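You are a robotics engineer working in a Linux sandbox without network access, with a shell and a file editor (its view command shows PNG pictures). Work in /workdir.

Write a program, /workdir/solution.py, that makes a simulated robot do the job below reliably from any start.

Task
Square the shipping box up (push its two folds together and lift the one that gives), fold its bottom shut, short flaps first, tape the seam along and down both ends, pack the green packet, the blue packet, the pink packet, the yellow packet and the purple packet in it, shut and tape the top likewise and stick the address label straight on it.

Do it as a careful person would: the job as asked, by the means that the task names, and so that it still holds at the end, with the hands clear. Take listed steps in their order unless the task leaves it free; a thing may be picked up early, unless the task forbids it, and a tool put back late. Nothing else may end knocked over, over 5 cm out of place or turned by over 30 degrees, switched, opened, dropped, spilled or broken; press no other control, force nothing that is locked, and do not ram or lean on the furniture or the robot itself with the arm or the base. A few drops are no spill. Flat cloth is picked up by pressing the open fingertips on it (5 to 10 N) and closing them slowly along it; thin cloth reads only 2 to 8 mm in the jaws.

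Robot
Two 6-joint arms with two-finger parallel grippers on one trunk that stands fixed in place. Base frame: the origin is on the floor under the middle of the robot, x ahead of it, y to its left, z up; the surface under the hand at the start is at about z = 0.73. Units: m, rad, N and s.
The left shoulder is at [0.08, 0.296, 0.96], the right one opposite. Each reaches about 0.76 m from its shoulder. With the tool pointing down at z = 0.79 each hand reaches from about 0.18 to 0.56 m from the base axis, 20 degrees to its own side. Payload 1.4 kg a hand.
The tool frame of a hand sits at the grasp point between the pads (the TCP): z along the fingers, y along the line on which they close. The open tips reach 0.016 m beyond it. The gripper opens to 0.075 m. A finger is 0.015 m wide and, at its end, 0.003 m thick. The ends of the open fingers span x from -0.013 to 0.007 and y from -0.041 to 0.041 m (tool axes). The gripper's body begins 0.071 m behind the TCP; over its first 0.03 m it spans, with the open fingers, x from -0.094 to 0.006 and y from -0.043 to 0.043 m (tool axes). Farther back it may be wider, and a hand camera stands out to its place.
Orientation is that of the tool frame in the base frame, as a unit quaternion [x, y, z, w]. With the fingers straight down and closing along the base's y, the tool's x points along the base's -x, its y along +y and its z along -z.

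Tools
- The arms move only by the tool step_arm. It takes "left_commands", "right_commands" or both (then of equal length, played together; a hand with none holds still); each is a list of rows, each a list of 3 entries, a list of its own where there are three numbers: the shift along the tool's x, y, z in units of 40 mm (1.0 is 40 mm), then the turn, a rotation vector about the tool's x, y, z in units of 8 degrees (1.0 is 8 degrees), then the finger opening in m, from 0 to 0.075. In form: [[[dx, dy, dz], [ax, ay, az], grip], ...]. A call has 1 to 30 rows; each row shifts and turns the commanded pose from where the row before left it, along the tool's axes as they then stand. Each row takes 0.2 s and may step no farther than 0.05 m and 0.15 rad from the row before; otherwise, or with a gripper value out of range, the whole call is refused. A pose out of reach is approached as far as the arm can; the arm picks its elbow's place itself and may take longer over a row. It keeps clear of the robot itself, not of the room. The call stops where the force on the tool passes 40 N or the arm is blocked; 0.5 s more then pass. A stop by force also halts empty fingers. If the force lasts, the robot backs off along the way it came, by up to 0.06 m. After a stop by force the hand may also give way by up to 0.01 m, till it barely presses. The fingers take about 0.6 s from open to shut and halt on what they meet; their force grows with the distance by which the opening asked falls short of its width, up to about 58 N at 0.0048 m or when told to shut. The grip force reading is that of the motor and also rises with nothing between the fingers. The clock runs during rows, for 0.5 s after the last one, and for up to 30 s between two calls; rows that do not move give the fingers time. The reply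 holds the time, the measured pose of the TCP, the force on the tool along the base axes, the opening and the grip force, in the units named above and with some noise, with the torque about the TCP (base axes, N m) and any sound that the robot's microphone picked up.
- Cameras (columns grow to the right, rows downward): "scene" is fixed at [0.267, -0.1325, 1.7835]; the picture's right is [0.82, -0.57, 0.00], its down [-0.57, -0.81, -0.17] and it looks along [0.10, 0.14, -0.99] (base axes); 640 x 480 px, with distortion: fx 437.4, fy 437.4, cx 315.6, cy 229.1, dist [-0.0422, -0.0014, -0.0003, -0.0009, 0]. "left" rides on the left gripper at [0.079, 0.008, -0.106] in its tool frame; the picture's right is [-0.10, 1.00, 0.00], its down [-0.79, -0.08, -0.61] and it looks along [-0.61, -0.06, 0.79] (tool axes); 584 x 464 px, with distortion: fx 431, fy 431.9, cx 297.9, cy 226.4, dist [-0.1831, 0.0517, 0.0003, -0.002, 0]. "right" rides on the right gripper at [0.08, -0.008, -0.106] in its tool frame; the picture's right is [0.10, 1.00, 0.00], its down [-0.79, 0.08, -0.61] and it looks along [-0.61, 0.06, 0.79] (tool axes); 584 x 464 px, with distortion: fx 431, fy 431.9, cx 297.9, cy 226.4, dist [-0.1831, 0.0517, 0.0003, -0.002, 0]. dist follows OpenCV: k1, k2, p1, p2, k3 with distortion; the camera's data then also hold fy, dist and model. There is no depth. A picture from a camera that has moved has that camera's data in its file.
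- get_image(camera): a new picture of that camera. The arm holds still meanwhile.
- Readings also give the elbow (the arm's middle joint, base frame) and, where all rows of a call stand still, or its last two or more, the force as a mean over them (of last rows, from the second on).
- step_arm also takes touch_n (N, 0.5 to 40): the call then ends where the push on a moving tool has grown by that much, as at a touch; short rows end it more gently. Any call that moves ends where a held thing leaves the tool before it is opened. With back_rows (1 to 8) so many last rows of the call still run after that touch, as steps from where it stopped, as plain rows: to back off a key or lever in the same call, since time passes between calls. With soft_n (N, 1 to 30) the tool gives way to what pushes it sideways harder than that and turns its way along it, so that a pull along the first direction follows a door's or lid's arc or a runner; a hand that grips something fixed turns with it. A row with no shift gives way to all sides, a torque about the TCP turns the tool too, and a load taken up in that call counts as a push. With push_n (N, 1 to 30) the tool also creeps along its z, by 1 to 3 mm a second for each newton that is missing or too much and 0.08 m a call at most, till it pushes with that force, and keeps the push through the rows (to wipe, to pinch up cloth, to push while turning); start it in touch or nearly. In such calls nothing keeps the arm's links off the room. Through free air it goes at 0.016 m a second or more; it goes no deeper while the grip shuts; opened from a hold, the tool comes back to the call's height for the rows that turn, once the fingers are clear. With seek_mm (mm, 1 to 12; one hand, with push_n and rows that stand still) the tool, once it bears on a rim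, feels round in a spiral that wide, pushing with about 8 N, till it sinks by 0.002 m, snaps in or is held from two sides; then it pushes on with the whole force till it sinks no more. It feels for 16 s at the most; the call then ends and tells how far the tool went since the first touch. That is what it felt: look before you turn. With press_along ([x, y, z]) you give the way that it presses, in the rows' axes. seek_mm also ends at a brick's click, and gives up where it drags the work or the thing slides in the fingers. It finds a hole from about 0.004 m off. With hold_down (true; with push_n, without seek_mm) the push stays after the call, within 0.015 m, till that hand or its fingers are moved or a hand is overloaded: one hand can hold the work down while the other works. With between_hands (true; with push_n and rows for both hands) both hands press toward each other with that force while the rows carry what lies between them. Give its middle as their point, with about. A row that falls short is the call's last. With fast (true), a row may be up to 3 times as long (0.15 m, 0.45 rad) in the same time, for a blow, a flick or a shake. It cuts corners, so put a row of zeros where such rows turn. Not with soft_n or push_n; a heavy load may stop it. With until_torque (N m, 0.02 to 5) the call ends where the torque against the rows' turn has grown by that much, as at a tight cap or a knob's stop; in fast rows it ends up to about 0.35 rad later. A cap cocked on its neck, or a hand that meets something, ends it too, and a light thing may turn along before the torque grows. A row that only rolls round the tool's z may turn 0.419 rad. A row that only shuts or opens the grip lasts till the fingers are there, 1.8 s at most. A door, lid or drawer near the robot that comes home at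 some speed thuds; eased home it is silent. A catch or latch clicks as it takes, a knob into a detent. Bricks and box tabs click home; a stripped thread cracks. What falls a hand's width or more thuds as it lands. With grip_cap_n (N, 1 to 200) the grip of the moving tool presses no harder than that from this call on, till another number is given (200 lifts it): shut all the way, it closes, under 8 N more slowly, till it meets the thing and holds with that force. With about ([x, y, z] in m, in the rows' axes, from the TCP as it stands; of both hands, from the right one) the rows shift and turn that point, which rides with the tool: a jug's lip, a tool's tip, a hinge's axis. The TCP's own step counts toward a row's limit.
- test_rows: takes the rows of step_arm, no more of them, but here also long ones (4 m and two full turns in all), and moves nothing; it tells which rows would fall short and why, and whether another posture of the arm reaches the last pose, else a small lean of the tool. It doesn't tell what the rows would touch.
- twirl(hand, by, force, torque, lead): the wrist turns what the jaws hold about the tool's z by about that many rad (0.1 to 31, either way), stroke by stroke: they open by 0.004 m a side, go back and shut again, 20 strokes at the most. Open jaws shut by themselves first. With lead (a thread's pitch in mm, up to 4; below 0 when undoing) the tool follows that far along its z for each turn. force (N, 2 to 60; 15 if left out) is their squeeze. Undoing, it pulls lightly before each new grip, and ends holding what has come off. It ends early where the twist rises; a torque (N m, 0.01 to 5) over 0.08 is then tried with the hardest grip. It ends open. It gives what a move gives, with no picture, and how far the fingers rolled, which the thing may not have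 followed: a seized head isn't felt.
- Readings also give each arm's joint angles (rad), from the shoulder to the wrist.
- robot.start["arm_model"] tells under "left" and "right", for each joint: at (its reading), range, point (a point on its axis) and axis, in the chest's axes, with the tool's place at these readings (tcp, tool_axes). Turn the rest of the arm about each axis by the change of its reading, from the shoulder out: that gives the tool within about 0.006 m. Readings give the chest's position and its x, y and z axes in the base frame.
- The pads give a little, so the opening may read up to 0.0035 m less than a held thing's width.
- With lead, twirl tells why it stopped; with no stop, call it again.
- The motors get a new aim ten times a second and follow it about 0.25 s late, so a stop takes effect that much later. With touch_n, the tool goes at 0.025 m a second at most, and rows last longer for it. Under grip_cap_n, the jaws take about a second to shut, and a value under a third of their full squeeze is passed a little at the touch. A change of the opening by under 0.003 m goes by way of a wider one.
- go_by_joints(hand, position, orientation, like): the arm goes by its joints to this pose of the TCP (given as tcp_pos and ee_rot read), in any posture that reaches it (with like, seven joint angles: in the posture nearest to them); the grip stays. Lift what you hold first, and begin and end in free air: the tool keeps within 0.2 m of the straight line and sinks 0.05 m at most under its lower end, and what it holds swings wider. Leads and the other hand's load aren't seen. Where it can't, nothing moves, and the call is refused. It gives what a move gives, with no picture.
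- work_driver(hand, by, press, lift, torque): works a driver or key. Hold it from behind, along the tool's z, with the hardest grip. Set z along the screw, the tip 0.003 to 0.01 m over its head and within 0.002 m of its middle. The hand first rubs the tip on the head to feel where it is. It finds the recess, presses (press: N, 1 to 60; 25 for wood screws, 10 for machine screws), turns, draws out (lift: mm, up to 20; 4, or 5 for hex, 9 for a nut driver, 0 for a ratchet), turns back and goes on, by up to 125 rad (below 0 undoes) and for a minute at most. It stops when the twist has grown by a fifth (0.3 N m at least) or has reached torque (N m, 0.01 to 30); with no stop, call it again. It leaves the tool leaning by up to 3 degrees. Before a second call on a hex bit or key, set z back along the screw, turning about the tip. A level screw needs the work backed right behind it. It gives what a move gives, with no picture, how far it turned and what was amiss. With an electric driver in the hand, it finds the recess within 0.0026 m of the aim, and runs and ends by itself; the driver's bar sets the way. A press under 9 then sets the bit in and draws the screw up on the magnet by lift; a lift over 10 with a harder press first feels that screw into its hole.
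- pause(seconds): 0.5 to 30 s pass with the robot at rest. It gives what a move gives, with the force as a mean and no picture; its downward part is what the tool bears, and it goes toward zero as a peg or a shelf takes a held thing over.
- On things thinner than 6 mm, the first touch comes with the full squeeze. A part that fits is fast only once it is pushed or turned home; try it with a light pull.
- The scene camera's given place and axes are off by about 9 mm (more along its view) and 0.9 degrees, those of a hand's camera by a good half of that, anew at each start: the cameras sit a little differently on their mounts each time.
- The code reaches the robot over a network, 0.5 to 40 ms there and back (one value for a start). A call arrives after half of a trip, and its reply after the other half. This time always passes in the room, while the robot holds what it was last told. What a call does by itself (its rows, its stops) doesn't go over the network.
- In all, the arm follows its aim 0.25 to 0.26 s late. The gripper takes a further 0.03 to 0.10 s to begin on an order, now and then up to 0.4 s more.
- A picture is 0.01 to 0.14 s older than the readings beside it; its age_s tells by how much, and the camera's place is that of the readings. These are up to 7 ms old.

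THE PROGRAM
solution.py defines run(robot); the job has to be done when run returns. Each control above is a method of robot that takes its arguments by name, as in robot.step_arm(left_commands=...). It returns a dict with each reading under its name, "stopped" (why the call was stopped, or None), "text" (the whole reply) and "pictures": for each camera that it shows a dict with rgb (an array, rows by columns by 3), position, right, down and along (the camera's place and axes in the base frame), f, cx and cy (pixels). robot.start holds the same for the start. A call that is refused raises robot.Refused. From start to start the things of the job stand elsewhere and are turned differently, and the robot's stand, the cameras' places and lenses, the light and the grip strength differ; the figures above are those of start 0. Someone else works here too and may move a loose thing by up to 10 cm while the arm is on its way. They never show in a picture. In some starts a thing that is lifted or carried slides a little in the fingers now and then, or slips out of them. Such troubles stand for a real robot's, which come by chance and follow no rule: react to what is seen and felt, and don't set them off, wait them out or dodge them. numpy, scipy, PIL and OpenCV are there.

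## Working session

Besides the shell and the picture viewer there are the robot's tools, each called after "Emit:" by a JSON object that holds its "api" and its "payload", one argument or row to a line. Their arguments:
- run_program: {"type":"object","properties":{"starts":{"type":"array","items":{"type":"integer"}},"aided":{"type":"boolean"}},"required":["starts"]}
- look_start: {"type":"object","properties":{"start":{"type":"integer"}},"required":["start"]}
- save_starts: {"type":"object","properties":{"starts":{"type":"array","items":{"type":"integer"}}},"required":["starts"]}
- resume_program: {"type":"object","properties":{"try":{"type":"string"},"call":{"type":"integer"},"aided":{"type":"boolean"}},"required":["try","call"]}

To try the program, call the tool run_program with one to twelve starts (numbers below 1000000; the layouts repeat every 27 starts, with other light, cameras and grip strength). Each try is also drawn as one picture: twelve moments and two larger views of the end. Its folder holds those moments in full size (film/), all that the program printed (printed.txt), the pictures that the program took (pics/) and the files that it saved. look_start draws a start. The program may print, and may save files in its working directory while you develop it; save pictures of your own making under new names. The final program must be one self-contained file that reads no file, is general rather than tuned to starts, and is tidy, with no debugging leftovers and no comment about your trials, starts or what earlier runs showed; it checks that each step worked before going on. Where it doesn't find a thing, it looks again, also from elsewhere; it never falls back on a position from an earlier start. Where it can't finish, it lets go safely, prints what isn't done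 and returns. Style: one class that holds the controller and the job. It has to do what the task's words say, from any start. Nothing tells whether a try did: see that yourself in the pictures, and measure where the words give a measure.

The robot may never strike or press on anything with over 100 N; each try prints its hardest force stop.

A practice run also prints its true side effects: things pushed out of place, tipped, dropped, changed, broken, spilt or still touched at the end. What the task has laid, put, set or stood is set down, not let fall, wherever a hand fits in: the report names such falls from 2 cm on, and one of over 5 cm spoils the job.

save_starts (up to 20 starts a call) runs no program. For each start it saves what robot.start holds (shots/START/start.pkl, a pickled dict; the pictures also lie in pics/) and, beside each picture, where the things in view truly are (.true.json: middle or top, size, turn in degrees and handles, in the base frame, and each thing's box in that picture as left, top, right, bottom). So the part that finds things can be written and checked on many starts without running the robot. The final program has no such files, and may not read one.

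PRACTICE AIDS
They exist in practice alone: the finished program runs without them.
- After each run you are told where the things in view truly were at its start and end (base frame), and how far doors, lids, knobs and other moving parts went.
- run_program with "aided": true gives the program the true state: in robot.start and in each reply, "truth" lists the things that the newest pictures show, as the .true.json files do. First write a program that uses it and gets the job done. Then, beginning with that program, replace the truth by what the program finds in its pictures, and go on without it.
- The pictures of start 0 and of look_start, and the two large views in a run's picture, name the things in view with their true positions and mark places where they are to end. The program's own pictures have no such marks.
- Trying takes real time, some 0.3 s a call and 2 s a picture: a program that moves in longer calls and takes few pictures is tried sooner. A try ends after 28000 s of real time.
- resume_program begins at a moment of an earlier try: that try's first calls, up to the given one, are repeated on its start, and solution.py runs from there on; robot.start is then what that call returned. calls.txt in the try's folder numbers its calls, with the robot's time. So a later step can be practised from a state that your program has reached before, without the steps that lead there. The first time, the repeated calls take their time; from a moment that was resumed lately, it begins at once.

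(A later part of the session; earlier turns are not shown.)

View /workdir/runs/003_start2/pics/000_scene.png

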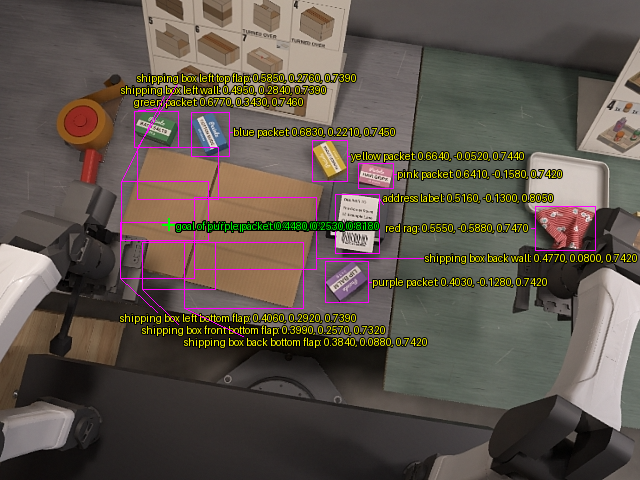

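```bash
cd /workdir; python3 -c "
import json
seen=set()
for i in range(27):
    for c in ['scene','left','right']:
        for t in json.load(open(f'shots/{i}/pics/000_{c}.true.json'))['things']:
            if t['name'] not in seen or 'tape' in t['name'] or 'feeder' in t['name']:
                seen.add(t['name']); 
                if 'packet' not in t['name']: print(i,c,t)
"
python3 -c "
from PIL import Image
a=Image.open('shots/11/pics/000_left.png').resize((1168,928),Image.LANCZOS); a.save('v/a.png')
a=Image.open('shots/2/pics/000_scene.png').crop((0,0,420,360)).resize((1260,1080),Image.LANCZOS); a.save('v/b.png')
"
```

```text
0 scene {'name': 'shipping box', 'centre': [0.424, 0.229, 0.732], 'size': [0.24, 0.101, 0.004], 'yaw': -87.0, 'tilt': 0, 'foot_top_z': [0.73, 0.733]}
0 scene {'name': 'shipping box inside', 'top': [0.38, 0.227, 0.818], 'size': [0.228, 0.158], 'yaw': -87.0}
0 scene {'name': 'address label', 'centre': [0.465, -0.124, 0.805], 'size': [0.076, 0.114, 0.0], 'yaw': -85.0, 'tilt': 0, 'foot_top_z': [0.804, 0.806], 'box': [355, 226, 414, 283]}
0 scene {'name': 'shipping box left bottom flap', 'centre': [0.333, 0.26, 0.739], 'handles': [[0.299, 0.23, 0.74]], 'moves': 'turns', 'axis': [0.05, -1.0, 0.03], 'pivot': [0.376, 0.262, 0.739], 'now': 0.0, 'shut_open': [90.0, 0.0], 'box': [217, 135, 282, 196]}
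0 scene {'name': 'red rag', 'centre': [0.505, -0.588, 0.747], 'corners': [[0.44, -0.532, 0.731], [0.451, -0.609, 0.733], [0.564, -0.672, 0.731], [0.561, -0.517, 0.753]], 'top_z': 0.763, 'box': [508, 372, 544, 400]}
0 scene {'name': 'shipping box front bottom flap', 'centre': [0.331, 0.224, 0.732], 'handles': [[0.294, 0.261, 0.732]], 'moves': 'turns', 'axis': [-0.05, 1.0, 0.0], 'pivot': [0.374, 0.227, 0.732], 'now': 0.0, 'shut_open': [90.0, 0.0], 'box': [217, 148, 282, 219]}
0 scene {'name': 'shipping box left wall', 'centre': [0.423, 0.264, 0.739], 'moves': 'turns', 'axis': [-1.0, -0.05, 0.0], 'pivot': [0.427, 0.179, 0.74], 'now': 2.0, 'shut_open': [90.0, 0.0], 'box': [250, 115, 313, 177]}
0 scene {'name': 'shipping box back bottom flap', 'centre': [0.339, 0.055, 0.742], 'handles': [[0.307, 0.014, 0.742]], 'moves': 'turns', 'axis': [0.05, -1.0, 0.0], 'pivot': [0.383, 0.057, 0.742], 'now': 0.0, 'shut_open': [90.0, 0.0], 'box': [255, 180, 339, 275]}
0 scene {'name': 'shipping box left top flap', 'centre': [0.512, 0.269, 0.739], 'handles': [[0.547, 0.271, 0.739]], 'moves': 'turns', 'axis': [-0.05, 1.0, -0.03], 'pivot': [0.469, 0.267, 0.739], 'now': 0.0, 'shut_open': [90.0, 0.0], 'box': [275, 90, 339, 155]}
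0 scene {'name': 'shipping box front top flap', 'centre': [0.518, 0.234, 0.732], 'handles': [[0.553, 0.236, 0.732]], 'moves': 'turns', 'axis': [0.05, -1.0, 0.0], 'pivot': [0.475, 0.232, 0.732], 'now': 0.0, 'shut_open': [90.0, 0.0], 'box': [301, 90, 340, 156]}
0 scene {'name': 'shipping box back wall', 'centre': [0.433, 0.059, 0.742], 'moves': 'turns', 'axis': [-1.0, -0.05, 0.0], 'pivot': [0.439, -0.06, 0.74], 'now': 178.0, 'shut_open': [90.0, 0.0], 'box': [282, 155, 373, 255]}
1 scene {'name': 'red tape gun', 'centre': [0.424, 0.409, 0.759], 'size': [0.307, 0.125, 0.058], 'yaw': 10.0, 'tilt': 0, 'foot_top_z': [0.73, 0.788], 'handles': [[0.335, 0.376, 0.759]], 'box': [73, 106, 137, 237]}
1 left {'name': 'red tape gun', 'centre': [0.424, 0.409, 0.759], 'size': [0.307, 0.125, 0.058], 'yaw': 10.0, 'tilt': 0, 'foot_top_z': [0.73, 0.788], 'handles': [[0.335, 0.376, 0.759]], 'box': [412, -7, 545, 256]}
1 right {'name': 'red tape gun', 'centre': [0.424, 0.409, 0.759], 'size': [0.307, 0.125, 0.058], 'yaw': 10.0, 'tilt': 0, 'foot_top_z': [0.73, 0.788], 'handles': [[0.335, 0.376, 0.759]]}
2 scene {'name': 'shipping box right bottom flap', 'centre': [0.384, 0.052, 0.735], 'handles': [[0.352, 0.083, 0.734]], 'moves': 'turns', 'axis': [0.09, 1.0, -0.03], 'pivot': [0.428, 0.049, 0.735], 'now': -0.0, 'shut_open': [90.0, 0.0]}
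5 scene {'name': 'label feeder', 'centre': [0.439, -0.098, 0.767], 'size': [0.12, 0.118, 0.075], 'yaw': -90.0, 'tilt': 0, 'foot_top_z': [0.73, 0.805], 'box': [418, 253, 485, 336]}
5 scene {'name': 'shipping box back top flap', 'centre': [0.454, 0.111, 0.742], 'handles': [[0.488, 0.11, 0.742]], 'moves': 'turns', 'axis': [0.03, 1.0, 0.0], 'pivot': [0.41, 0.113, 0.742], 'now': 0.0, 'shut_open': [90.0, 0.0], 'box': [304, 195, 415, 260]}
5 left {'name': 'label feeder', 'centre': [0.439, -0.098, 0.767], 'size': [0.12, 0.118, 0.075], 'yaw': -90.0, 'tilt': 0, 'foot_top_z': [0.73, 0.805], 'box': [-19, 179, 87, 296]}
5 right {'name': 'label feeder', 'centre': [0.439, -0.098, 0.767], 'size': [0.12, 0.118, 0.075], 'yaw': -90.0, 'tilt': 0, 'foot_top_z': [0.73, 0.805], 'box': [57, 166, 225, 323]}
6 scene {'name': 'white rag tray', 'centre': [0.635, -0.585, 0.742], 'size': [0.18, 0.14, 0.025], 'yaw': -90.0, 'tilt': 0, 'foot_top_z': [0.73, 0.755], 'box': [539, 214, 633, 275]}
8 scene {'name': 'label feeder', 'centre': [0.506, -0.2, 0.767], 'size': [0.12, 0.118, 0.075], 'yaw': -90.0, 'tilt': 0, 'foot_top_z': [0.73, 0.805], 'box': [411, 295, 508, 388]}
8 left {'name': 'label feeder', 'centre': [0.506, -0.2, 0.767], 'size': [0.12, 0.118, 0.075], 'yaw': -90.0, 'tilt': 0, 'foot_top_z': [0.73, 0.805], 'box': [-19, 274, -14, 289]}
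8 right {'name': 'label feeder', 'centre': [0.506, -0.2, 0.767], 'size': [0.12, 0.118, 0.075], 'yaw': -90.0, 'tilt': 0, 'foot_top_z': [0.73, 0.805], 'box': [41, 183, 208, 339]}
9 scene {'name': 'label feeder', 'centre': [0.506, -0.2, 0.767], 'size': [0.12, 0.118, 0.075], 'yaw': -90.0, 'tilt': 0, 'foot_top_z': [0.73, 0.805], 'box': [294, 54, 375, 117]}
9 left {'name': 'label feeder', 'centre': [0.506, -0.2, 0.767], 'size': [0.12, 0.118, 0.075], 'yaw': -90.0, 'tilt': 0, 'foot_top_z': [0.73, 0.805], 'box': [-19, 202, 28, 309]}
9 right {'name': 'label feeder', 'centre': [0.506, -0.2, 0.767], 'size': [0.12, 0.118, 0.075], 'yaw': -90.0, 'tilt': 0, 'foot_top_z': [0.73, 0.805], 'box': [47, 173, 210, 322]}
11 scene {'name': 'label feeder', 'centre': [0.506, -0.2, 0.767], 'size': [0.12, 0.118, 0.075], 'yaw': -90.0, 'tilt': 0, 'foot_top_z': [0.73, 0.805], 'box': [323, 139, 386, 201]}
11 scene {'name': 'red tape gun', 'centre': [0.474, 0.409, 0.759], 'size': [0.307, 0.125, 0.058], 'yaw': 10.0, 'tilt': 0, 'foot_top_z': [0.73, 0.788], 'handles': [[0.385, 0.376, 0.759]], 'box': [34, 134, 100, 279]}
11 left {'name': 'label feeder', 'centre': [0.506, -0.2, 0.767], 'size': [0.12, 0.118, 0.075], 'yaw': -90.0, 'tilt': 0, 'foot_top_z': [0.73, 0.805]}
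11 left {'name': 'red tape gun', 'centre': [0.474, 0.409, 0.759], 'size': [0.307, 0.125, 0.058], 'yaw': 10.0, 'tilt': 0, 'foot_top_z': [0.73, 0.788], 'handles': [[0.385, 0.376, 0.759]], 'box': [171, 144, 315, 372]}
11 right {'name': 'label feeder', 'centre': [0.506, -0.2, 0.767], 'size': [0.12, 0.118, 0.075], 'yaw': -90.0, 'tilt': 0, 'foot_top_z': [0.73, 0.805], 'box': [489, 177, 611, 325]}
11 right {'name': 'red tape gun', 'centre': [0.474, 0.409, 0.759], 'size': [0.307, 0.125, 0.058], 'yaw': 10.0, 'tilt': 0, 'foot_top_z': [0.73, 0.788], 'handles': [[0.385, 0.376, 0.759]]}
12 scene {'name': 'red tape gun', 'centre': [0.524, 0.409, 0.759], 'size': [0.307, 0.125, 0.058], 'yaw': 10.0, 'tilt': 0, 'foot_top_z': [0.73, 0.788], 'handles': [[0.435, 0.376, 0.759]], 'box': [225, 44, 346, 129]}
12 left {'name': 'red tape gun', 'centre': [0.524, 0.409, 0.759], 'size': [0.307, 0.125, 0.058], 'yaw': 10.0, 'tilt': 0, 'foot_top_z': [0.73, 0.788], 'handles': [[0.435, 0.376, 0.759]], 'box': [389, 48, 523, 354]}
12 right {'name': 'red tape gun', 'centre': [0.524, 0.409, 0.759], 'size': [0.307, 0.125, 0.058], 'yaw': 10.0, 'tilt': 0, 'foot_top_z': [0.73, 0.788], 'handles': [[0.435, 0.376, 0.759]]}
16 scene {'name': 'label feeder', 'centre': [0.506, -0.15, 0.767], 'size': [0.12, 0.118, 0.075], 'yaw': -90.0, 'tilt': 0, 'foot_top_z': [0.73, 0.805], 'box': [384, 252, 464, 331]}
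16 left {'name': 'label feeder', 'centre': [0.506, -0.15, 0.767], 'size': [0.12, 0.118, 0.075], 'yaw': -90.0, 'tilt': 0, 'foot_top_z': [0.73, 0.805], 'box': [-19, 194, 58, 297]}
16 right {'name': 'label feeder', 'centre': [0.506, -0.15, 0.767], 'size': [0.12, 0.118, 0.075], 'yaw': -90.0, 'tilt': 0, 'foot_top_z': [0.73, 0.805], 'box': [498, 180, 611, 331]}
20 scene {'name': 'shipping box right wall', 'centre': [0.465, 0.03, 0.735], 'moves': 'turns', 'axis': [-1.0, 0.0, 0.0], 'pivot': [0.465, 0.115, 0.733], 'now': 2.0, 'shut_open': [90.0, 0.0]}
21 scene {'name': 'red tape gun', 'centre': [0.41, 0.532, 0.759], 'size': [0.307, 0.125, 0.058], 'yaw': 15.0, 'tilt': 0, 'foot_top_z': [0.73, 0.788], 'handles': [[0.324, 0.491, 0.759]], 'box': [125, 75, 192, 185]}
21 left {'name': 'red tape gun', 'centre': [0.41, 0.532, 0.759], 'size': [0.307, 0.125, 0.058], 'yaw': 15.0, 'tilt': 0, 'foot_top_z': [0.73, 0.788], 'handles': [[0.324, 0.491, 0.759]], 'box': [446, -27, 611, 290]}
21 right {'name': 'red tape gun', 'centre': [0.41, 0.532, 0.759], 'size': [0.307, 0.125, 0.058], 'yaw': 15.0, 'tilt': 0, 'foot_top_z': [0.73, 0.788], 'handles': [[0.324, 0.491, 0.759]]}
23 scene {'name': 'red tape gun', 'centre': [0.471, 0.47, 0.759], 'size': [0.307, 0.125, 0.058], 'yaw': -2.0, 'tilt': 0, 'foot_top_z': [0.73, 0.788], 'handles': [[0.377, 0.456, 0.759]], 'box': [99, 95, 179, 209]}
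23 left {'name': 'red tape gun', 'centre': [0.471, 0.47, 0.759], 'size': [0.307, 0.125, 0.058], 'yaw': -2.0, 'tilt': 0, 'foot_top_z': [0.73, 0.788], 'handles': [[0.377, 0.456, 0.759]], 'box': [356, 40, 495, 368]}
23 right {'name': 'red tape gun', 'centre': [0.471, 0.47, 0.759], 'size': [0.307, 0.125, 0.058], 'yaw': -2.0, 'tilt': 0, 'foot_top_z': [0.73, 0.788], 'handles': [[0.377, 0.456, 0.759]]}
```

View /workdir/v/a.png

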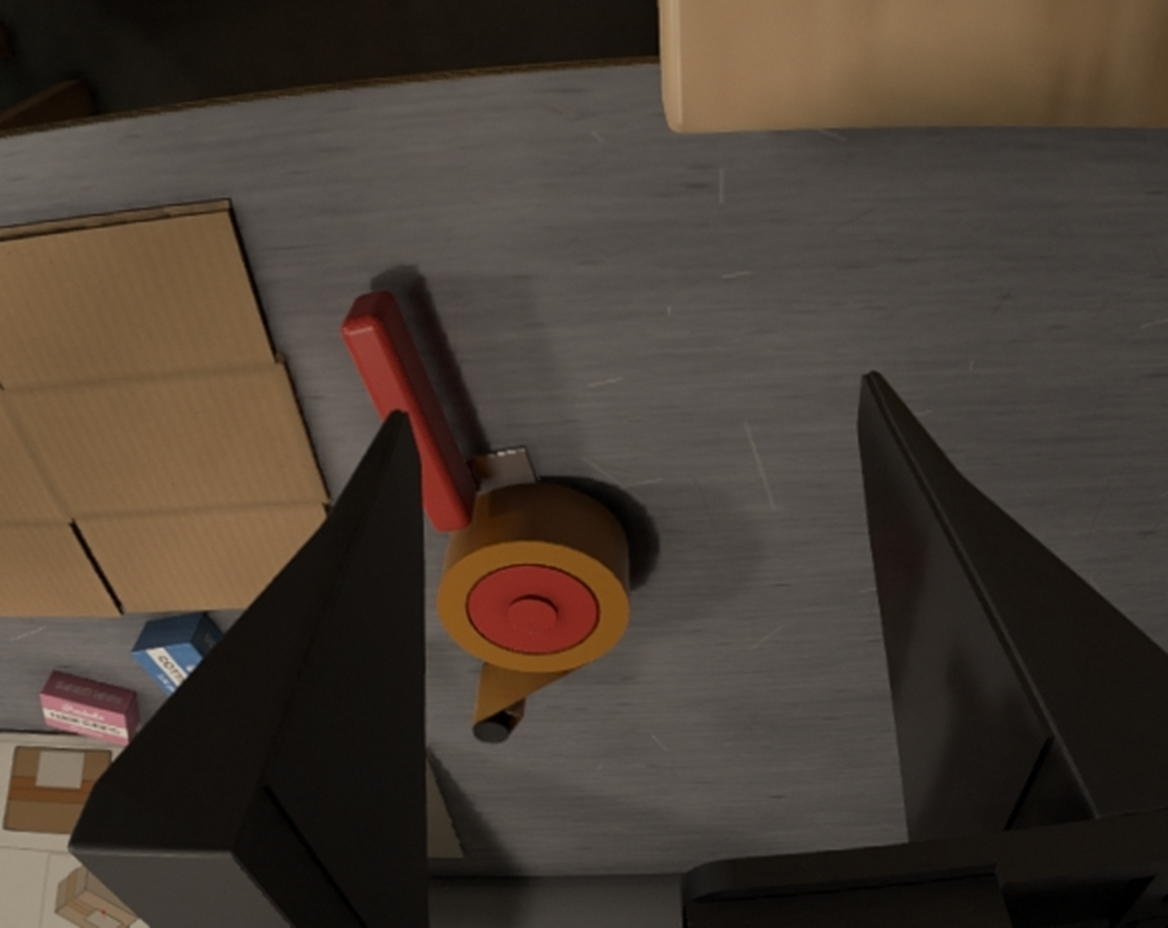

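View /workdir/v/b.png

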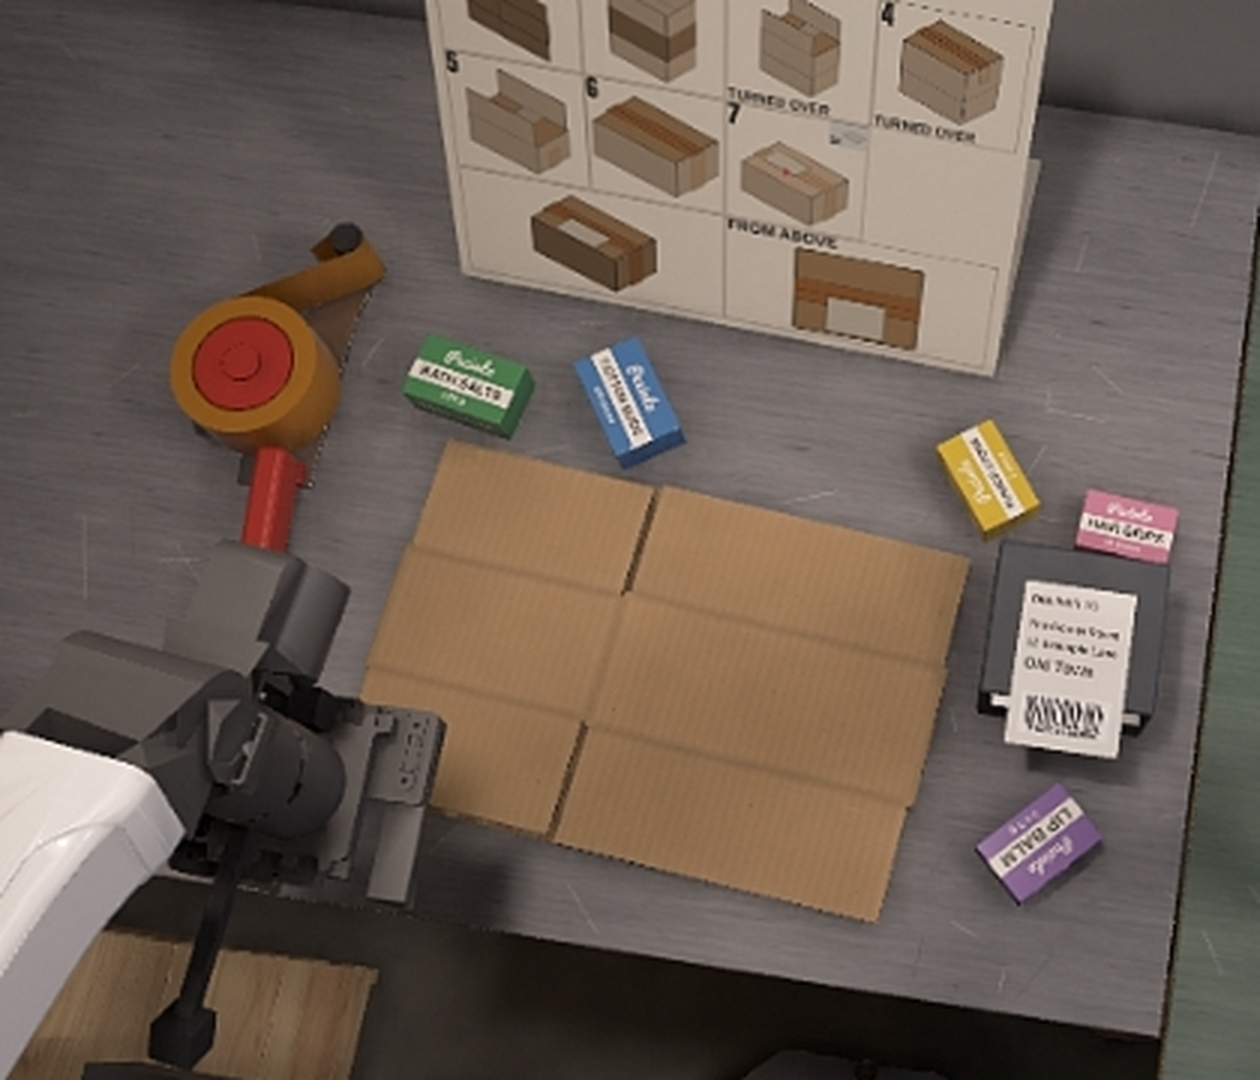

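```bash
mkdir -p /workdir/dev; cd /workdir
cat > dev/kin.py <<'E'
import numpy as np, pickle
from scipy.spatial.transform import Rotation as Rot
def rv(v):
    v=np.asarray(v,float); a=np.linalg.norm(v)
    if a<1e-12: return np.eye(3)
    k=v/a; K=np.array([[0,-k[2],k[1]],[k[2],0,-k[0]],[-k[1],k[0],0]])
    return np.eye(3)+np.sin(a)*K+(1-np.cos(a))*K@K
def logr(R): return Rot.from_matrix(R).as_rotvec()
class Arm:
    def __init__(s,m,chest):
        idx=[0,1,3,4,5,6]
        s.at=np.array(m['at'])[idx]; s.rng=np.array(m['range'])[idx]
        s.pt=np.array(m['point'])[idx]+chest; s.ax=np.array(m['axis'])[idx]
        s.ax/=np.linalg.norm(s.ax,axis=1)[:,None]
        s.tcp=np.array(m['tcp'])+chest; s.R0=Rot.from_matrix(np.array(m['tool_axes']).T).as_matrix()
    def fk(s,q,full=False):
        R=np.eye(3); t=np.zeros(3); P=[];A=[]
        for i in range(6):
            p=R@s.pt[i]+t; a=R@s.ax[i]; P.append(p);A.append(a)
            Ri=rv(a*(q[i]-s.at[i])); R=Ri@R; t=Ri@(t-p)+p
        p=R@s.tcp+t; Rt=R@s.R0
        return (p,Rt,np.array(P),np.array(A)) if full else (p,Rt)
    def jac(s,q):
        p,R,P,A=s.fk(q,True)
        return p,R,np.vstack([np.cross(A,p-P).T,A.T])
    def ik(s,p,R,q0=None,it=60,margin=0.0):
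        q=np.array(s.at if q0 is None else q0,float)
        W=np.array([1,1,1,.25,.25,.25])
        for _ in range(it):
            pp,RR,J=s.jac(q)
            e=np.r_[p-pp,logr(R@RR.T)]*W
            if np.linalg.norm(e)<1e-5: break
            Jw=J*W[:,None]
            dq=Jw.T@np.linalg.solve(Jw@Jw.T+1e-4*np.eye(6),e)
            m=np.abs(dq).max()
            if m>0.4: dq*=0.4/m
            q=np.clip(q+dq,s.rng[:,0]+margin,s.rng[:,1]-margin)
        pp,RR=s.fk(q)
        return q,np.linalg.norm(p-pp),np.linalg.norm(logr(R@RR.T))
def frame(z,y):
    z=np.asarray(z,float);z=z/np.linalg.norm(z); y=np.asarray(y,float);y=y-z*(y@z);y/=np.linalg.norm(y)
    return np.column_stack([np.cross(y,z),y,z])
def arms(i=0):
    s=pickle.load(open(f'/workdir/shots/{i}/start.pkl','rb'))
    return {h:Arm(s['arm_model'][h],np.array(s['chest position'])) for h in ('left','right')}
E
cat > solution.py <<'E'
import numpy as np, time, json
from scipy.spatial.transform import Rotation as Rot
from PIL import Image
np.set_printoptions(precision=4,suppress=True,linewidth=200)
def frame(z,y):
    z=np.asarray(z,float);z=z/np.linalg.norm(z); y=np.asarray(y,float);y=y-z*(y@z);y/=np.linalg.norm(y)
    return np.column_stack([np.cross(y,z),y,z])
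class J:
    def __init__(s,robot):
        s.r=robot; s.last=robot.start
        s.cmd={h:s.pose(h) for h in ('left','right')}
    def pose(s,h):
        return np.array(s.last[h+'_tcp_pos']),Rot.from_quat(s.last[h+'_ee_rot']).as_matrix()
    def move(s,h,p,R,g=0.075,**kw):
        p0,R0=s.cmd[h]; p=np.array(p,float)
        w=Rot.from_matrix(R0.T@R).as_rotvec()
        n=int(max(1,np.ceil(np.linalg.norm(p-p0)/0.04),np.ceil(np.linalg.norm(w)/0.13)))
        rows=[];Rc=R0
        for i in range(n):
            rows.append([list(Rc.T@(p-p0)/n/0.04),list(w/n/np.radians(8)),g]); Rc=Rc@Rot.from_rotvec(w/n).as_matrix()
        t=time.time()
        s.last=s.r.step_arm(**{h+'_commands':rows},**kw)
        s.cmd[h]=(p,R)
        pm,Rm=s.pose(h)
        print(h,'clock',s.last['clock'],'err',(pm-p)*1000,np.degrees(Rot.from_matrix(Rm@R.T).as_rotvec()),'F',s.last[h+'_ft_force'],s.last['stopped'],'pics',list(s.last.get('pictures',{})),'%.2f'%(time.time()-t))
def run(robot):
    j=J(robot)
    print([m for m in dir(robot) if not m.startswith('_')])
    D=frame([0,0,-1],[0,1,0])
    p,R=j.pose('left')
    j.move('left',p+[0,0,0.0],R); print(j.last['text']); print(j.last.keys())
    j.move('left',p+[0,0,0.0],R)
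    j.move('left',[0.35,0.42,0.95],D); print(j.last['text'])
    for k in range(3): j.move('left',[0.35,0.42,0.95],D)
    r=robot.get_image(camera='left'); print(r['text']); print(r.keys())
    for t in r.get('truth',[]): print(t)
    j.move('left',[0.48,0.43,0.86],D); robot.get_image(camera='left')
    j.move('left',[0.55,0.43,0.86],D); robot.get_image(camera='left')
    j.move('left',[0.50,0.33,0.85],frame([0,0.3,-1],[-1,0,0])); robot.get_image(camera='left')
    j.move('left',[0.56,0.35,0.84],frame([0.1,0.3,-1],[-1,0,0])); robot.get_image(camera='left')
    j.move('left',[0.50,0.45,0.90],D)
    j.move('left',[0.55,0.52,0.84],frame([0.1,-0.3,-1],[1,0,0])); robot.get_image(camera='left')
    j.move('left',[0.40,0.45,0.95],D)
    j.move('right',[0.40,-0.2,0.92],D); robot.get_image(camera='right')
    j.move('right',[0.42,-0.2,0.83],frame([0.5,0,-1],[0,1,0])); robot.get_image(camera='right')
    j.move('right',[0.48,-0.28,0.86],frame([0,0.3,-1],[-1,0,0])); robot.get_image(camera='right')
    j.move('right',[0.50,-0.1,1.0],frame([1,0,-1],[0,1,0])); robot.get_image(camera='right')
    j.move('right',[0.58,0.0,1.0],frame([1,0.1,-0.7],[0,1,0])); robot.get_image(camera='right')
    j.move('right',[0.35,-0.35,1.0],D); robot.get_image(camera='scene')
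E
```

```text
(no output)
```

Emit:
{"api": "run_program", "payload": {
  "starts": [9],
  "aided": true
}}

```text
start 9: the program ran to its end; ended at 35 s after 31 calls; force stops 0; side effects: none; picture: runs/004_start9/film.png
truly, at the start (base frame, m): shipping box middle [0.415, 0.185, 0.732], turned -90.0 degrees; green packet middle [0.61, 0.27, 0.746], turned -87.0 degrees; shipping box inside top [0.37, 0.185, 0.818], turned -90.0 degrees; blue packet middle [0.61, 0.15, 0.745], turned -92.0 degrees; pink packet middle [0.654, 0.033, 0.742], turned -7.0 degrees; yellow packet middle [0.651, -0.132, 0.744], turned -78.0 degrees; purple packet middle [0.391, -0.2, 0.742], turned 75.0 degrees; address label middle [0.48, -0.2, 0.805], turned -90.0 degrees; shipping box back bottom flap middle [0.321, 0.015, 0.742], turned to 0.0 degrees (shut 90.0, open 0.0); shipping box back wall middle [0.415, 0.015, 0.742], turned to 178.0 degrees (shut 90.0, open 0.0); shipping box left bottom flap middle [0.325, 0.22, 0.739], turned to 0.0 degrees (shut 90.0, open 0.0); shipping box back top flap middle [0.509, 0.015, 0.742], turned to 0.0 degrees (shut 90.0, open 0.0); label feeder middle [0.506, -0.2, 0.767], turned -90.0 degrees; shipping box front bottom flap middle [0.321, 0.185, 0.732], turned to 0.0 degrees (shut 90.0, open 0.0); shipping box left wall middle [0.415, 0.22, 0.739], turned to 2.0 degrees (shut 90.0, open 0.0); shipping box left top flap middle [0.505, 0.22, 0.739], turned to 0.0 degrees (shut 90.0, open 0.0)
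truly, at the end (base frame, m): shipping box middle [0.415, 0.185, 0.732], turned -90.0 degrees; green packet middle [0.61, 0.27, 0.746], turned -87.0 degrees; shipping box inside top [0.37, 0.185, 0.818], turned -90.0 degrees; blue packet middle [0.61, 0.15, 0.745], turned -92.0 degrees; pink packet middle [0.654, 0.033, 0.742], turned -7.0 degrees; yellow packet middle [0.651, -0.132, 0.744], turned -78.0 degrees; purple packet middle [0.391, -0.2, 0.742], turned 75.0 degrees; address label middle [0.48, -0.2, 0.805], turned -90.0 degrees; red tape gun middle [0.474, 0.409, 0.759], turned 10.0 degrees; shipping box left bottom flap middle [0.325, 0.22, 0.739], turned to 0.0 degrees (shut 90.0, open 0.0); shipping box left wall middle [0.415, 0.22, 0.739], turned to 2.0 degrees (shut 90.0, open 0.0); label feeder middle [0.506, -0.2, 0.767], turned -90.0 degrees; shipping box left top flap middle [0.505, 0.22, 0.739], turned to 0.0 degrees (shut 90.0, open 0.0); shipping box front bottom flap middle [0.321, 0.185, 0.732], turned to 0.0 degrees (shut 90.0, open 0.0); shipping box front top flap middle [0.509, 0.185, 0.732], turned to 0.0 degrees (shut 90.0, open 0.0); red rag middle [0.505, -0.638, 0.747]
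truly, parts that move: shipping box back bottom flap turns from 90 (shut) to 0 (open) degrees: 0 at the start, 0 to 0 on the way, 0 at the end; shipping box back wall turns from 90 (shut) to 0 (open) degrees: 178 at the start, 178 to 178 on the way, 178 at the end; shipping box left bottom flap turns from 90 (shut) to 0 (open) degrees: 0 at the start, 0 to 0 on the way, 0 at the end; shipping box back top flap turns from 90 (shut) to 0 (open) degrees: 0 at the start, 0 to 0 on the way, 0 at the end; shipping box front bottom flap turns from 90 (shut) to 0 (open) degrees: 0 at the start, 0 to 0 on the way, 0 at the end; shipping box left wall turns from 90 (shut) to 0 (open) degrees: 2 at the start, 2 to 2 on the way, 2 at the end; shipping box left top flap turns from 90 (shut) to 0 (open) degrees: 0 at the start, 0 to 0 on the way, 0 at the end; shipping box front top flap turns from 90 (shut) to 0 (open) degrees: 0 at the start, 0 to 0 on the way, 0 at the end
'red tape gun', 'centre': [0.474, 0.409, 0.759], 'size': [0.307, 0.125, 0.058], 'yaw': 10.0, 'tilt': 0, 'foot_top_z': [0.73, 0.788], 'handles': [[0.385, 0.376, 0.759]]}
{'name': 'shipping box back top flap', 'centre': [0.509, 0.015, 0.742], 'handles': [[0.544, 0.015, 0.742]], 'moves': 'turns', 'axis': [0.0, 1.0, 0.0], 'pivot': [0.466, 0.015, 0.742], 'now': 0.0, 'shut_open': [90.0, 0.0]}
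{'name': 'label feeder', 'centre': [0.506, -0.2, 0.767], 'size': [0.12, 0.118, 0.075], 'yaw': -90.0, 'tilt': 0, 'foot_top_z': [0.73, 0.805]}
{'name': 'shipping box left bottom flap', 'centre': [0.325, 0.22, 0.739], 'handles': [[0.29, 0.193, 0.74]], 'moves': 'turns', 'axis': [0.0, -1.0, 0.03], 'pivot': [0.368, 0.22, 0.739], 'now': 0.0, 'shut_open': [90.0, 0.0]}
{'name': 'shipping box left wall', 'centre': [0.415, 0.22, 0.739], 'moves': 'turns', 'axis': [-1.0, 0.0, 0.0], 'pivot': [0.415, 0.135, 0.74], 'now': 2.0, 'shut_open': [90.0, 0.0]}
{'name': 'shipping box front bottom flap', 'centre': [0.321, 0.185, 0.732], 'handles': [[0.286, 0.224, 0.732]], 'moves': 'turns', 'axis': [0.0, 1.0, 0.0], 'pivot': [0.364, 0.185, 0.732], 'now': 0.0, 'shut_open': [90.0, 0.0]}
left clock 6.6 err [-0.3  3.   2.9] [ 0.4584 -0.4584 -0.1146] F [-11.6, -2.9, -1.9] None pics [] 1.01
left clock 7.5 err [-22.1   5.7   5.5] [ 1.2613 -3.6692 -0.1147] F [-6.7, -1.1, -1.3] None pics [] 0.74
left clock 10.7 err [-36.    0.3  -4.6] [-0.5995  0.3678 -0.2737] F [6.0, -0.1, -0.7] None pics [] 2.09
left clock 11.7 err [-36.7  -3.2   1.1] [-0.0061 -0.0293  0.0608] F [-8.8, -1.7, -1.0] None pics [] 0.71
left clock 14.8 err [-36.   -1.7   2.2] [ 0.4584 -0.4584  0.3438] F [-10.1, -3.0, -3.4] None pics [] 2.14
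left clock 18.0 err [-34.6  -1.5   3.5] [ 0.6733 -0.4974  0.0392] F [-11.8, -6.9, -1.4] None pics [] 2.10
left clock 21.2 err [-32.9  -0.1  -5.8] [-0.2292 -0.4584 -0.2292] F [3.5, 2.3, 0.2] None pics [] 2.16
right clock 22.5 err [-5.2  0.4  2.2] [-0.5729  0.4584  0.    ] F [-7.4, -2.6, -1.7] None pics [] 0.98
right clock 23.9 err [ 0.  -0.5 -3. ] [ 0.0263  0.9108 -0.1115] F [4.5, 0.0, -1.6] None pics [] 1.31
right clock 27.2 err [-1.   2.3  2.6] [-0.1183 -0.1603 -0.0235] F [-0.3, -0.3, 0.0] None pics [] 2.21
right clock 30.4 err [ 0.  -0.8  3.6] [ 0.3358 -0.5394  0.3872] F [-5.8, -3.7, -3.1] None pics [] 2.80
right clock 31.8 err [-4.2 -3.9  0.1] [ 0.3071  0.7127 -0.1818] F [-8.2, -5.4, -2.9] None pics [] 1.11
right clock 34.5 err [ 0.9  1.9 -0.5] [-0.1146 -0.3438  0.    ] F [1.5, 0.8, -1.2] None pics [] 1.94
```

```bash
cd /workdir; ls runs/004_start9 runs/004_start9/pics runs/004_start9/film; cut -c1-400 runs/004_start9/printed.txt | head -90; cut -c1-200 runs/004_start9/calls.txt | head -40
```

```text
runs/004_start9:
calls.txt
film
film.png
pics
printed.txt
solution.py

runs/004_start9/film:
00_0s.png
01_5s.png
02_5s.png
03_11s.png
04_18s.png
05_18s.png
06_24s.png
07_24s.png
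08_30s.png
09_35s.png
10_35s.png
11_35s.png

runs/004_start9/pics:
000_left.json
000_left.png
000_right.json
000_right.png
000_scene.json
000_scene.png
008_left.json
008_left.png
010_left.json
010_left.png
012_left.json
012_left.png
015_left.json
015_left.png
017_left.json
017_left.png
021_left.json
021_left.png
024_right.json
024_right.png
027_right.json
027_right.png
029_right.json
029_right.png
032_right.json
032_right.png
034_right.json
034_right.png
036_scene.json
036_scene.png
['Refused', 'start']
left clock 0.8 err [0.1 0.2 0. ] [0. 0. 0.] F [0.0, 0.7, 0.5] None pics [] 0.74
clock: 0.8
left_tcp_pos: [0.3075, 0.2496, 1.0195]
left_ee_rot: [0.0, 1.0, 0.003, 0.003]
left_ft_force: [0.0, 0.7, 0.5]
left_mean force: [-0.07, 0.22, 0.18]
left_moment: [0.03, -0.01, -0.01]
left_finger_gap: 0.0749
left_finger_force: 0.0
left_joint angles: [0.175, 0.096, 0.0, 1.567, 1.475, 1.576, 0.175]
left_elbow: [0.1055, 0.2906, 1.2245]
right_tcp_pos: [0.3267, -0.0705, 0.9462]
right_ee_rot: [-0.002, 1.0, -0.001, 0.004]
right_ft_force: [0.0, 0.6, 0.1]
right_mean force: [0.11, -0.04, -0.35]
right_moment: [0.03, 0.01, 0.03]
right_finger_gap: 0.075
right_finger_force: 0.0
right_joint angles: [0.639, 0.443, 0.0, 1.414, 1.281, 1.576, 0.635]
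right_elbow: [0.1664, -0.2202, 1.1953]
left joints allow a turn about the tool's z of: [2.269, -1.92]
chest position: [0.0, -0.0001, 0.96]
chest axes: [[1.0, 0.0, 0.0], [0.0, 1.0, 0.0], [0.0, 0.0, 1.0]]
dict_keys(['stopped', 'text', 'clock', 'left_tcp_pos', 'left_ee_rot', 'left_ft_force', 'left_mean force', 'left_moment', 'left_finger_gap', 'left_finger_force', 'left_joint angles', 'left_elbow', 'right_tcp_pos', 'right_ee_rot', 'right_ft_force', 'right_mean force', 'right_moment', 'right_finger_gap', 'right_finger_force', 'right_joint angles', 'right_elbow', "left joints allow a turn about the to
left clock 1.5 err [0.1 0.2 0. ] [0. 0. 0.] F [0.3, 0.5, 0.0] None pics [] 0.56
left clock 3.0 err [-4.2 -4.2  0.9] [0.2292 0.4584 0.    ] F [-6.3, -3.0, -2.3] None pics [] 1.65
clock: 3.0
left_tcp_pos: [0.3458, 0.4158, 0.9509]
left_ee_rot: [0.0, 1.0, 0.002, -0.004]
left_ft_force: [-6.3, -3.0, -2.3]
left_moment: [0.01, 0.05, 0.07]
left_finger_gap: 0.0749
left_finger_force: 0.0
left_joint angles: [-0.333, 0.307, 0.0, 1.588, 1.253, 1.578, -0.335]
left_elbow: [0.1552, 0.335, 1.2106]
right_tcp_pos: [0.3267, -0.0705, 0.9462]
right_ee_rot: [-0.002, 1.0, -0.001, 0.004]
right_ft_force: [0.1, -0.6, -0.2]
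right_moment: [0.01, -0.01, 0.0]
right_finger_gap: 0.075
right_finger_force: 0.0
right_joint angles: [0.639, 0.443, 0.0, 1.414, 1.281, 1.576, 0.635]
right_elbow: [0.1664, -0.2202, 1.1953]
left joints allow a turn about the tool's z of: [1.745, -2.443]
chest position: [0.0, -0.0001, 0.96]
chest axes: [[1.0, 0.0, 0.0], [0.0, 1.0, 0.0], [0.0, 0.0, 1.0]]
left clock 3.8 err [-4.1 -4.   0.8] [0.3438 0.4584 0.    ] F [-4.1, -2.0, -1.7] None pics [] 0.59
left clock 4.5 err [-4.1 -3.9  0.9] [0.3438 0.4584 0.    ] F [-4.4, -2.1, -0.9] None pics [] 0.73
left clock 5.2 err [-4.  -3.9  0.9] [0.3438 0.3438 0.    ] F [-3.3, -2.2, -1.2] None pics [] 0.75
taken
dict_keys(['stopped', 'text', 'taken', 'truth', 'pictures'])
{'name': 'shipping box', 'centre': [0.415, 0.185, 0.732], 'size': [0.24, 0.101, 0.004], 'yaw': -90.0, 'tilt': 0, 'foot_top_z': [0.73, 0.733]}
{'name': 'green packet', 'centre': [0.61, 0.27, 0.746], 'size': [0.08, 0.05, 0.032], 'yaw': -87.0, 'tilt': 0, 'foot_top_z': [0.73, 0.762]}
{'name': 'shipping box inside', 'top': [0.37, 0.185, 0.818], 'size': [0.228, 0.158], 'yaw': -90.0}
{'name': 'blue packet', 'centre': [0.61, 0.15, 0.745], 'size': [0.082, 0.052, 0.03], 'yaw': -92.0, 'tilt': 0, 'foot_top_z': [0.73, 0.76]}
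{'name': 'pink packet', 'centre': [0.654, 0.033, 0.742], 'size': [0.068, 0.044, 0.024], 'yaw': -7.0, 'tilt': 0, 'foot_top_z': [0.73, 0.754]}
{'name': 'yellow packet', 'centre': [0.651, -0.132, 0.744], 'size': [0.075, 0.046, 0.028], 'yaw': -78.0, 'tilt': 0, 'foot_top_z': [0.73, 0.758]}
{'name': 'purple packet', 'centre': [0.391, -0.2, 0.742], 'size': [0.074, 0.05, 0.024], 'yaw': 75.0, 'tilt': 0, 'foot_top_z': [0.73, 0.754]}
{'name': 'address label', 'centre': [0.48, -0.2, 0.805], 'size': [0.076, 0.114, 0.0], 'yaw': -90.0, 'tilt': 0, 'foot_top_z': [0.804, 0.806]}
{'name': 'shipping box back bottom flap', 'centre': [0.321, 0.015, 0.742], 'handles': [[0.286, -0.024, 0.742]], 'moves': 'turns', 'axis': [0.0, -1.0, 0.0], 'pivot': [0.364, 0.015, 0.742], 'now': 0.0, 'shut_open': [90.0, 0.0]}
{'name': 'shipping box back wall', 'centre': [0.415, 0.015, 0.742], 'moves': 'turns', 'axis': [-1.0, 0.0, 0.0], 'pivot': [0.415, -0.105, 0.74], 'now': 178.0, 'shut_open': [90.0, 0.0]}
{'name': 'red tape gun', 'centre': [0.474, 0.409, 0.759], 'size': [0.307, 0.125, 0.058], 'yaw': 10.0, 'tilt': 0, 'foot_top_z': [0.73, 0.788], 'handles': [[0.385, 0.376, 0.759]]}
{'name': 'shipping box back top flap', 'centre': [0.509, 0.015, 0.742], 'handles': [[0.544, 0.015, 0.742]], 'moves': 'turns', 'axis': [0.0, 1.0, 0.0], 'pivot': [0.466, 0.015, 0.742], 'now': 0.0, 'shut_open': [90.0, 0.0]}
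{'name': 'label feeder', 'centre': [0.506, -0.2, 0.767], 'size': [0.12, 0.118, 0.075], 'yaw': -90.0, 'tilt': 0, 'foot_top_z': [0.73, 0.805]}
{'name': 'shipping box left bottom flap', 'centre': [0.325, 0.22, 0.739], 'handles': [[0.29, 0.193, 0.74]], 'moves': 'turns', 'axis': [0.0, -1.0, 0.03], 'pivot': [0.368, 0.22, 0.739], 'now': 0.0, 'shut_open': [90.0, 0.0]}
{'name': 'shipping box left wall', 'centre': [0.415, 0.22, 0.739], 'moves': 'turns', 'axis': [-1.0, 0.0, 0.0], 'pivot': [0.415, 0.135, 0.74], 'now': 2.0, 'shut_open': [90.0, 0.0]}
{'name': 'shipping box front bottom flap', 'centre': [0.321, 0.185, 0.732], 'handles': [[0.286, 0.224, 0.732]], 'moves': 'turns', 'axis': [0.0, 1.0, 0.0], 'pivot': [0.364, 0.185, 0.732], 'now': 0.0, 'shut_open': [90.0, 0.0]}
left clock 6.6 err [-0.3  3.   2.9] [ 0.4584 -0.4584 -0.1146] F [-11.6, -2.9, -1.9] None pics [] 1.01
left clock 7.5 err [-22.1   5.7   5.5] [ 1.2613 -3.6692 -0.1147] F [-6.7, -1.1, -1.3] None pics [] 0.74
left clock 10.7 err [-36.    0.3  -4.6] [-0.5995  0.3678 -0.2737] F [6.0, -0.1, -0.7] None pics [] 2.09
left clock 11.7 err [-36.7  -3.2   1.1] [-0.0061 -0.0293  0.0608] F [-8.8, -1.7, -1.0] None pics [] 0.71
left clock 14.8 err [-36.   -1.7   2.2] [ 0.4584 -0.4584  0.3438] F [-10.1, -3.0, -3.4] None pics [] 2.14
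left clock 18.0 err [-34.6  -1.5   3.5] [ 0.6733 -0.4974  0.0392] F [-11.8, -6.9, -1.4] None pics [] 2.10
left clock 21.2 err [-32.9  -0.1  -5.8] [-0.2292 -0.4584 -0.2292] F [3.5, 2.3, 0.2] None pics [] 2.16
right clock 22.5 err [-5.2  0.4  2.2] [-0.5729  0.4584  0.    ] F [-7.4, -2.6, -1.7] None pics [] 0.98
right clock 23.9 err [ 0.  -0.5 -3. ] [ 0.0263  0.9108 -0.1115] F [4.5, 0.0, -1.6] None pics [] 1.31
right clock 27.2 err [-1.   2.3  2.6] [-0.1183 -0.1603 -0.0235] F [-0.3, -0.3, 0.0] None pics [] 2.21
right clock 30.4 err [ 0.  -0.8  3.6] [ 0.3358 -0.5394  0.3872] F [-5.8, -3.7, -3.1] None pics [] 2.80
right clock 31.8 err [-4.2 -3.9  0.1] [ 0.3071  0.7127 -0.1818] F [-8.2, -5.4, -2.9] None pics [] 1.11
right clock 34.5 err [ 0.9  1.9 -0.5] [-0.1146 -0.3438  0.    ] F [1.5, 0.8, -1.2] None pics [] 1.94
1 0.8 s step_arm
2 1.5 s step_arm
3 3.0 s step_arm
4 3.8 s step_arm
5 4.5 s step_arm
6 5.2 s step_arm
7 5.2 s get_image
8 6.6 s step_arm
9 6.6 s get_image
10 7.5 s step_arm
11 7.6 s get_image
12 10.7 s step_arm
13 10.8 s get_image
14 11.7 s step_arm
15 11.7 s get_image
16 14.8 s step_arm
17 18.0 s step_arm
18 18.0 s get_image
19 21.2 s step_arm
20 22.5 s step_arm
21 22.5 s get_image
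22 23.9 s step_arm
23 23.9 s get_image
24 27.2 s step_arm
25 27.3 s get_image
26 30.4 s step_arm
27 30.4 s get_image
28 31.8 s step_arm
29 31.8 s get_image
30 34.5 s step_arm
31 34.6 s get_image
```

View /workdir/runs/004_start9/film.png

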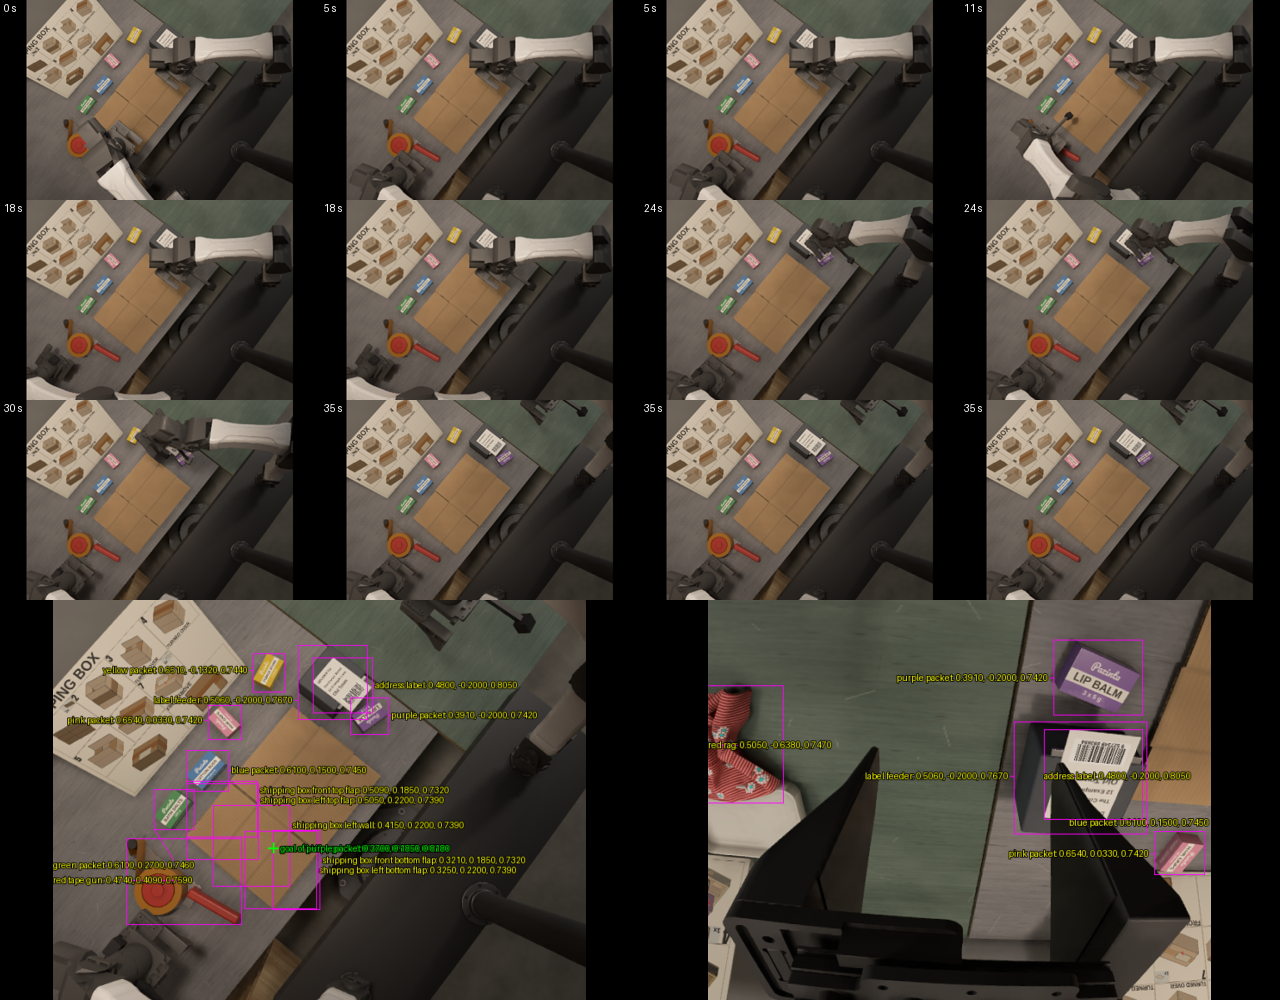

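```bash
cd /workdir; cat > dev/mont.py <<'E'
import sys
from PIL import Image, ImageDraw
def mont(files,out,cols=3,scale=1.0,crop=None):
    ims=[Image.open(f).convert('RGB') for f in files]
    if crop: ims=[i.crop(crop) for i in ims]
    w=int(max(i.width for i in ims)*scale);h=int(max(i.height for i in ims)*scale)
    cols=min(cols,len(ims))
    W=Image.new('RGB',(w*cols,h*((len(ims)+cols-1)//cols)))
    for k,im in enumerate(ims):
        im=im.resize((int(im.width*scale),int(im.height*scale)),Image.LANCZOS)
        ImageDraw.Draw(im).text((3,3),files[k].split('/')[-1],fill=(255,255,0))
        W.paste(im,((k%cols)*w,(k//cols)*h))
    W.save(out)
if __name__=='__main__':
    a=sys.argv[1:]; cols=int(a[0]); scale=float(a[1]); crop=None
    if ',' in a[2]: crop=tuple(map(int,a[2].split(','))); a=a[1:]
    mont(a[2:],'/workdir/v/m.png',cols,scale,crop)
E
cd runs/004_start9/pics; python3 /workdir/dev/mont.py 3 1.1 008_left.png 010_left.png 012_left.png 015_left.png 017_left.png 021_left.png; cp /workdir/v/m.png /workdir/v/m2.png;  python3 /workdir/dev/mont.py 3 1.0 024_right.png 027_right.png 029_right.png 032_right.png 034_right.png 036_scene.png
```

```text
(no output)
```

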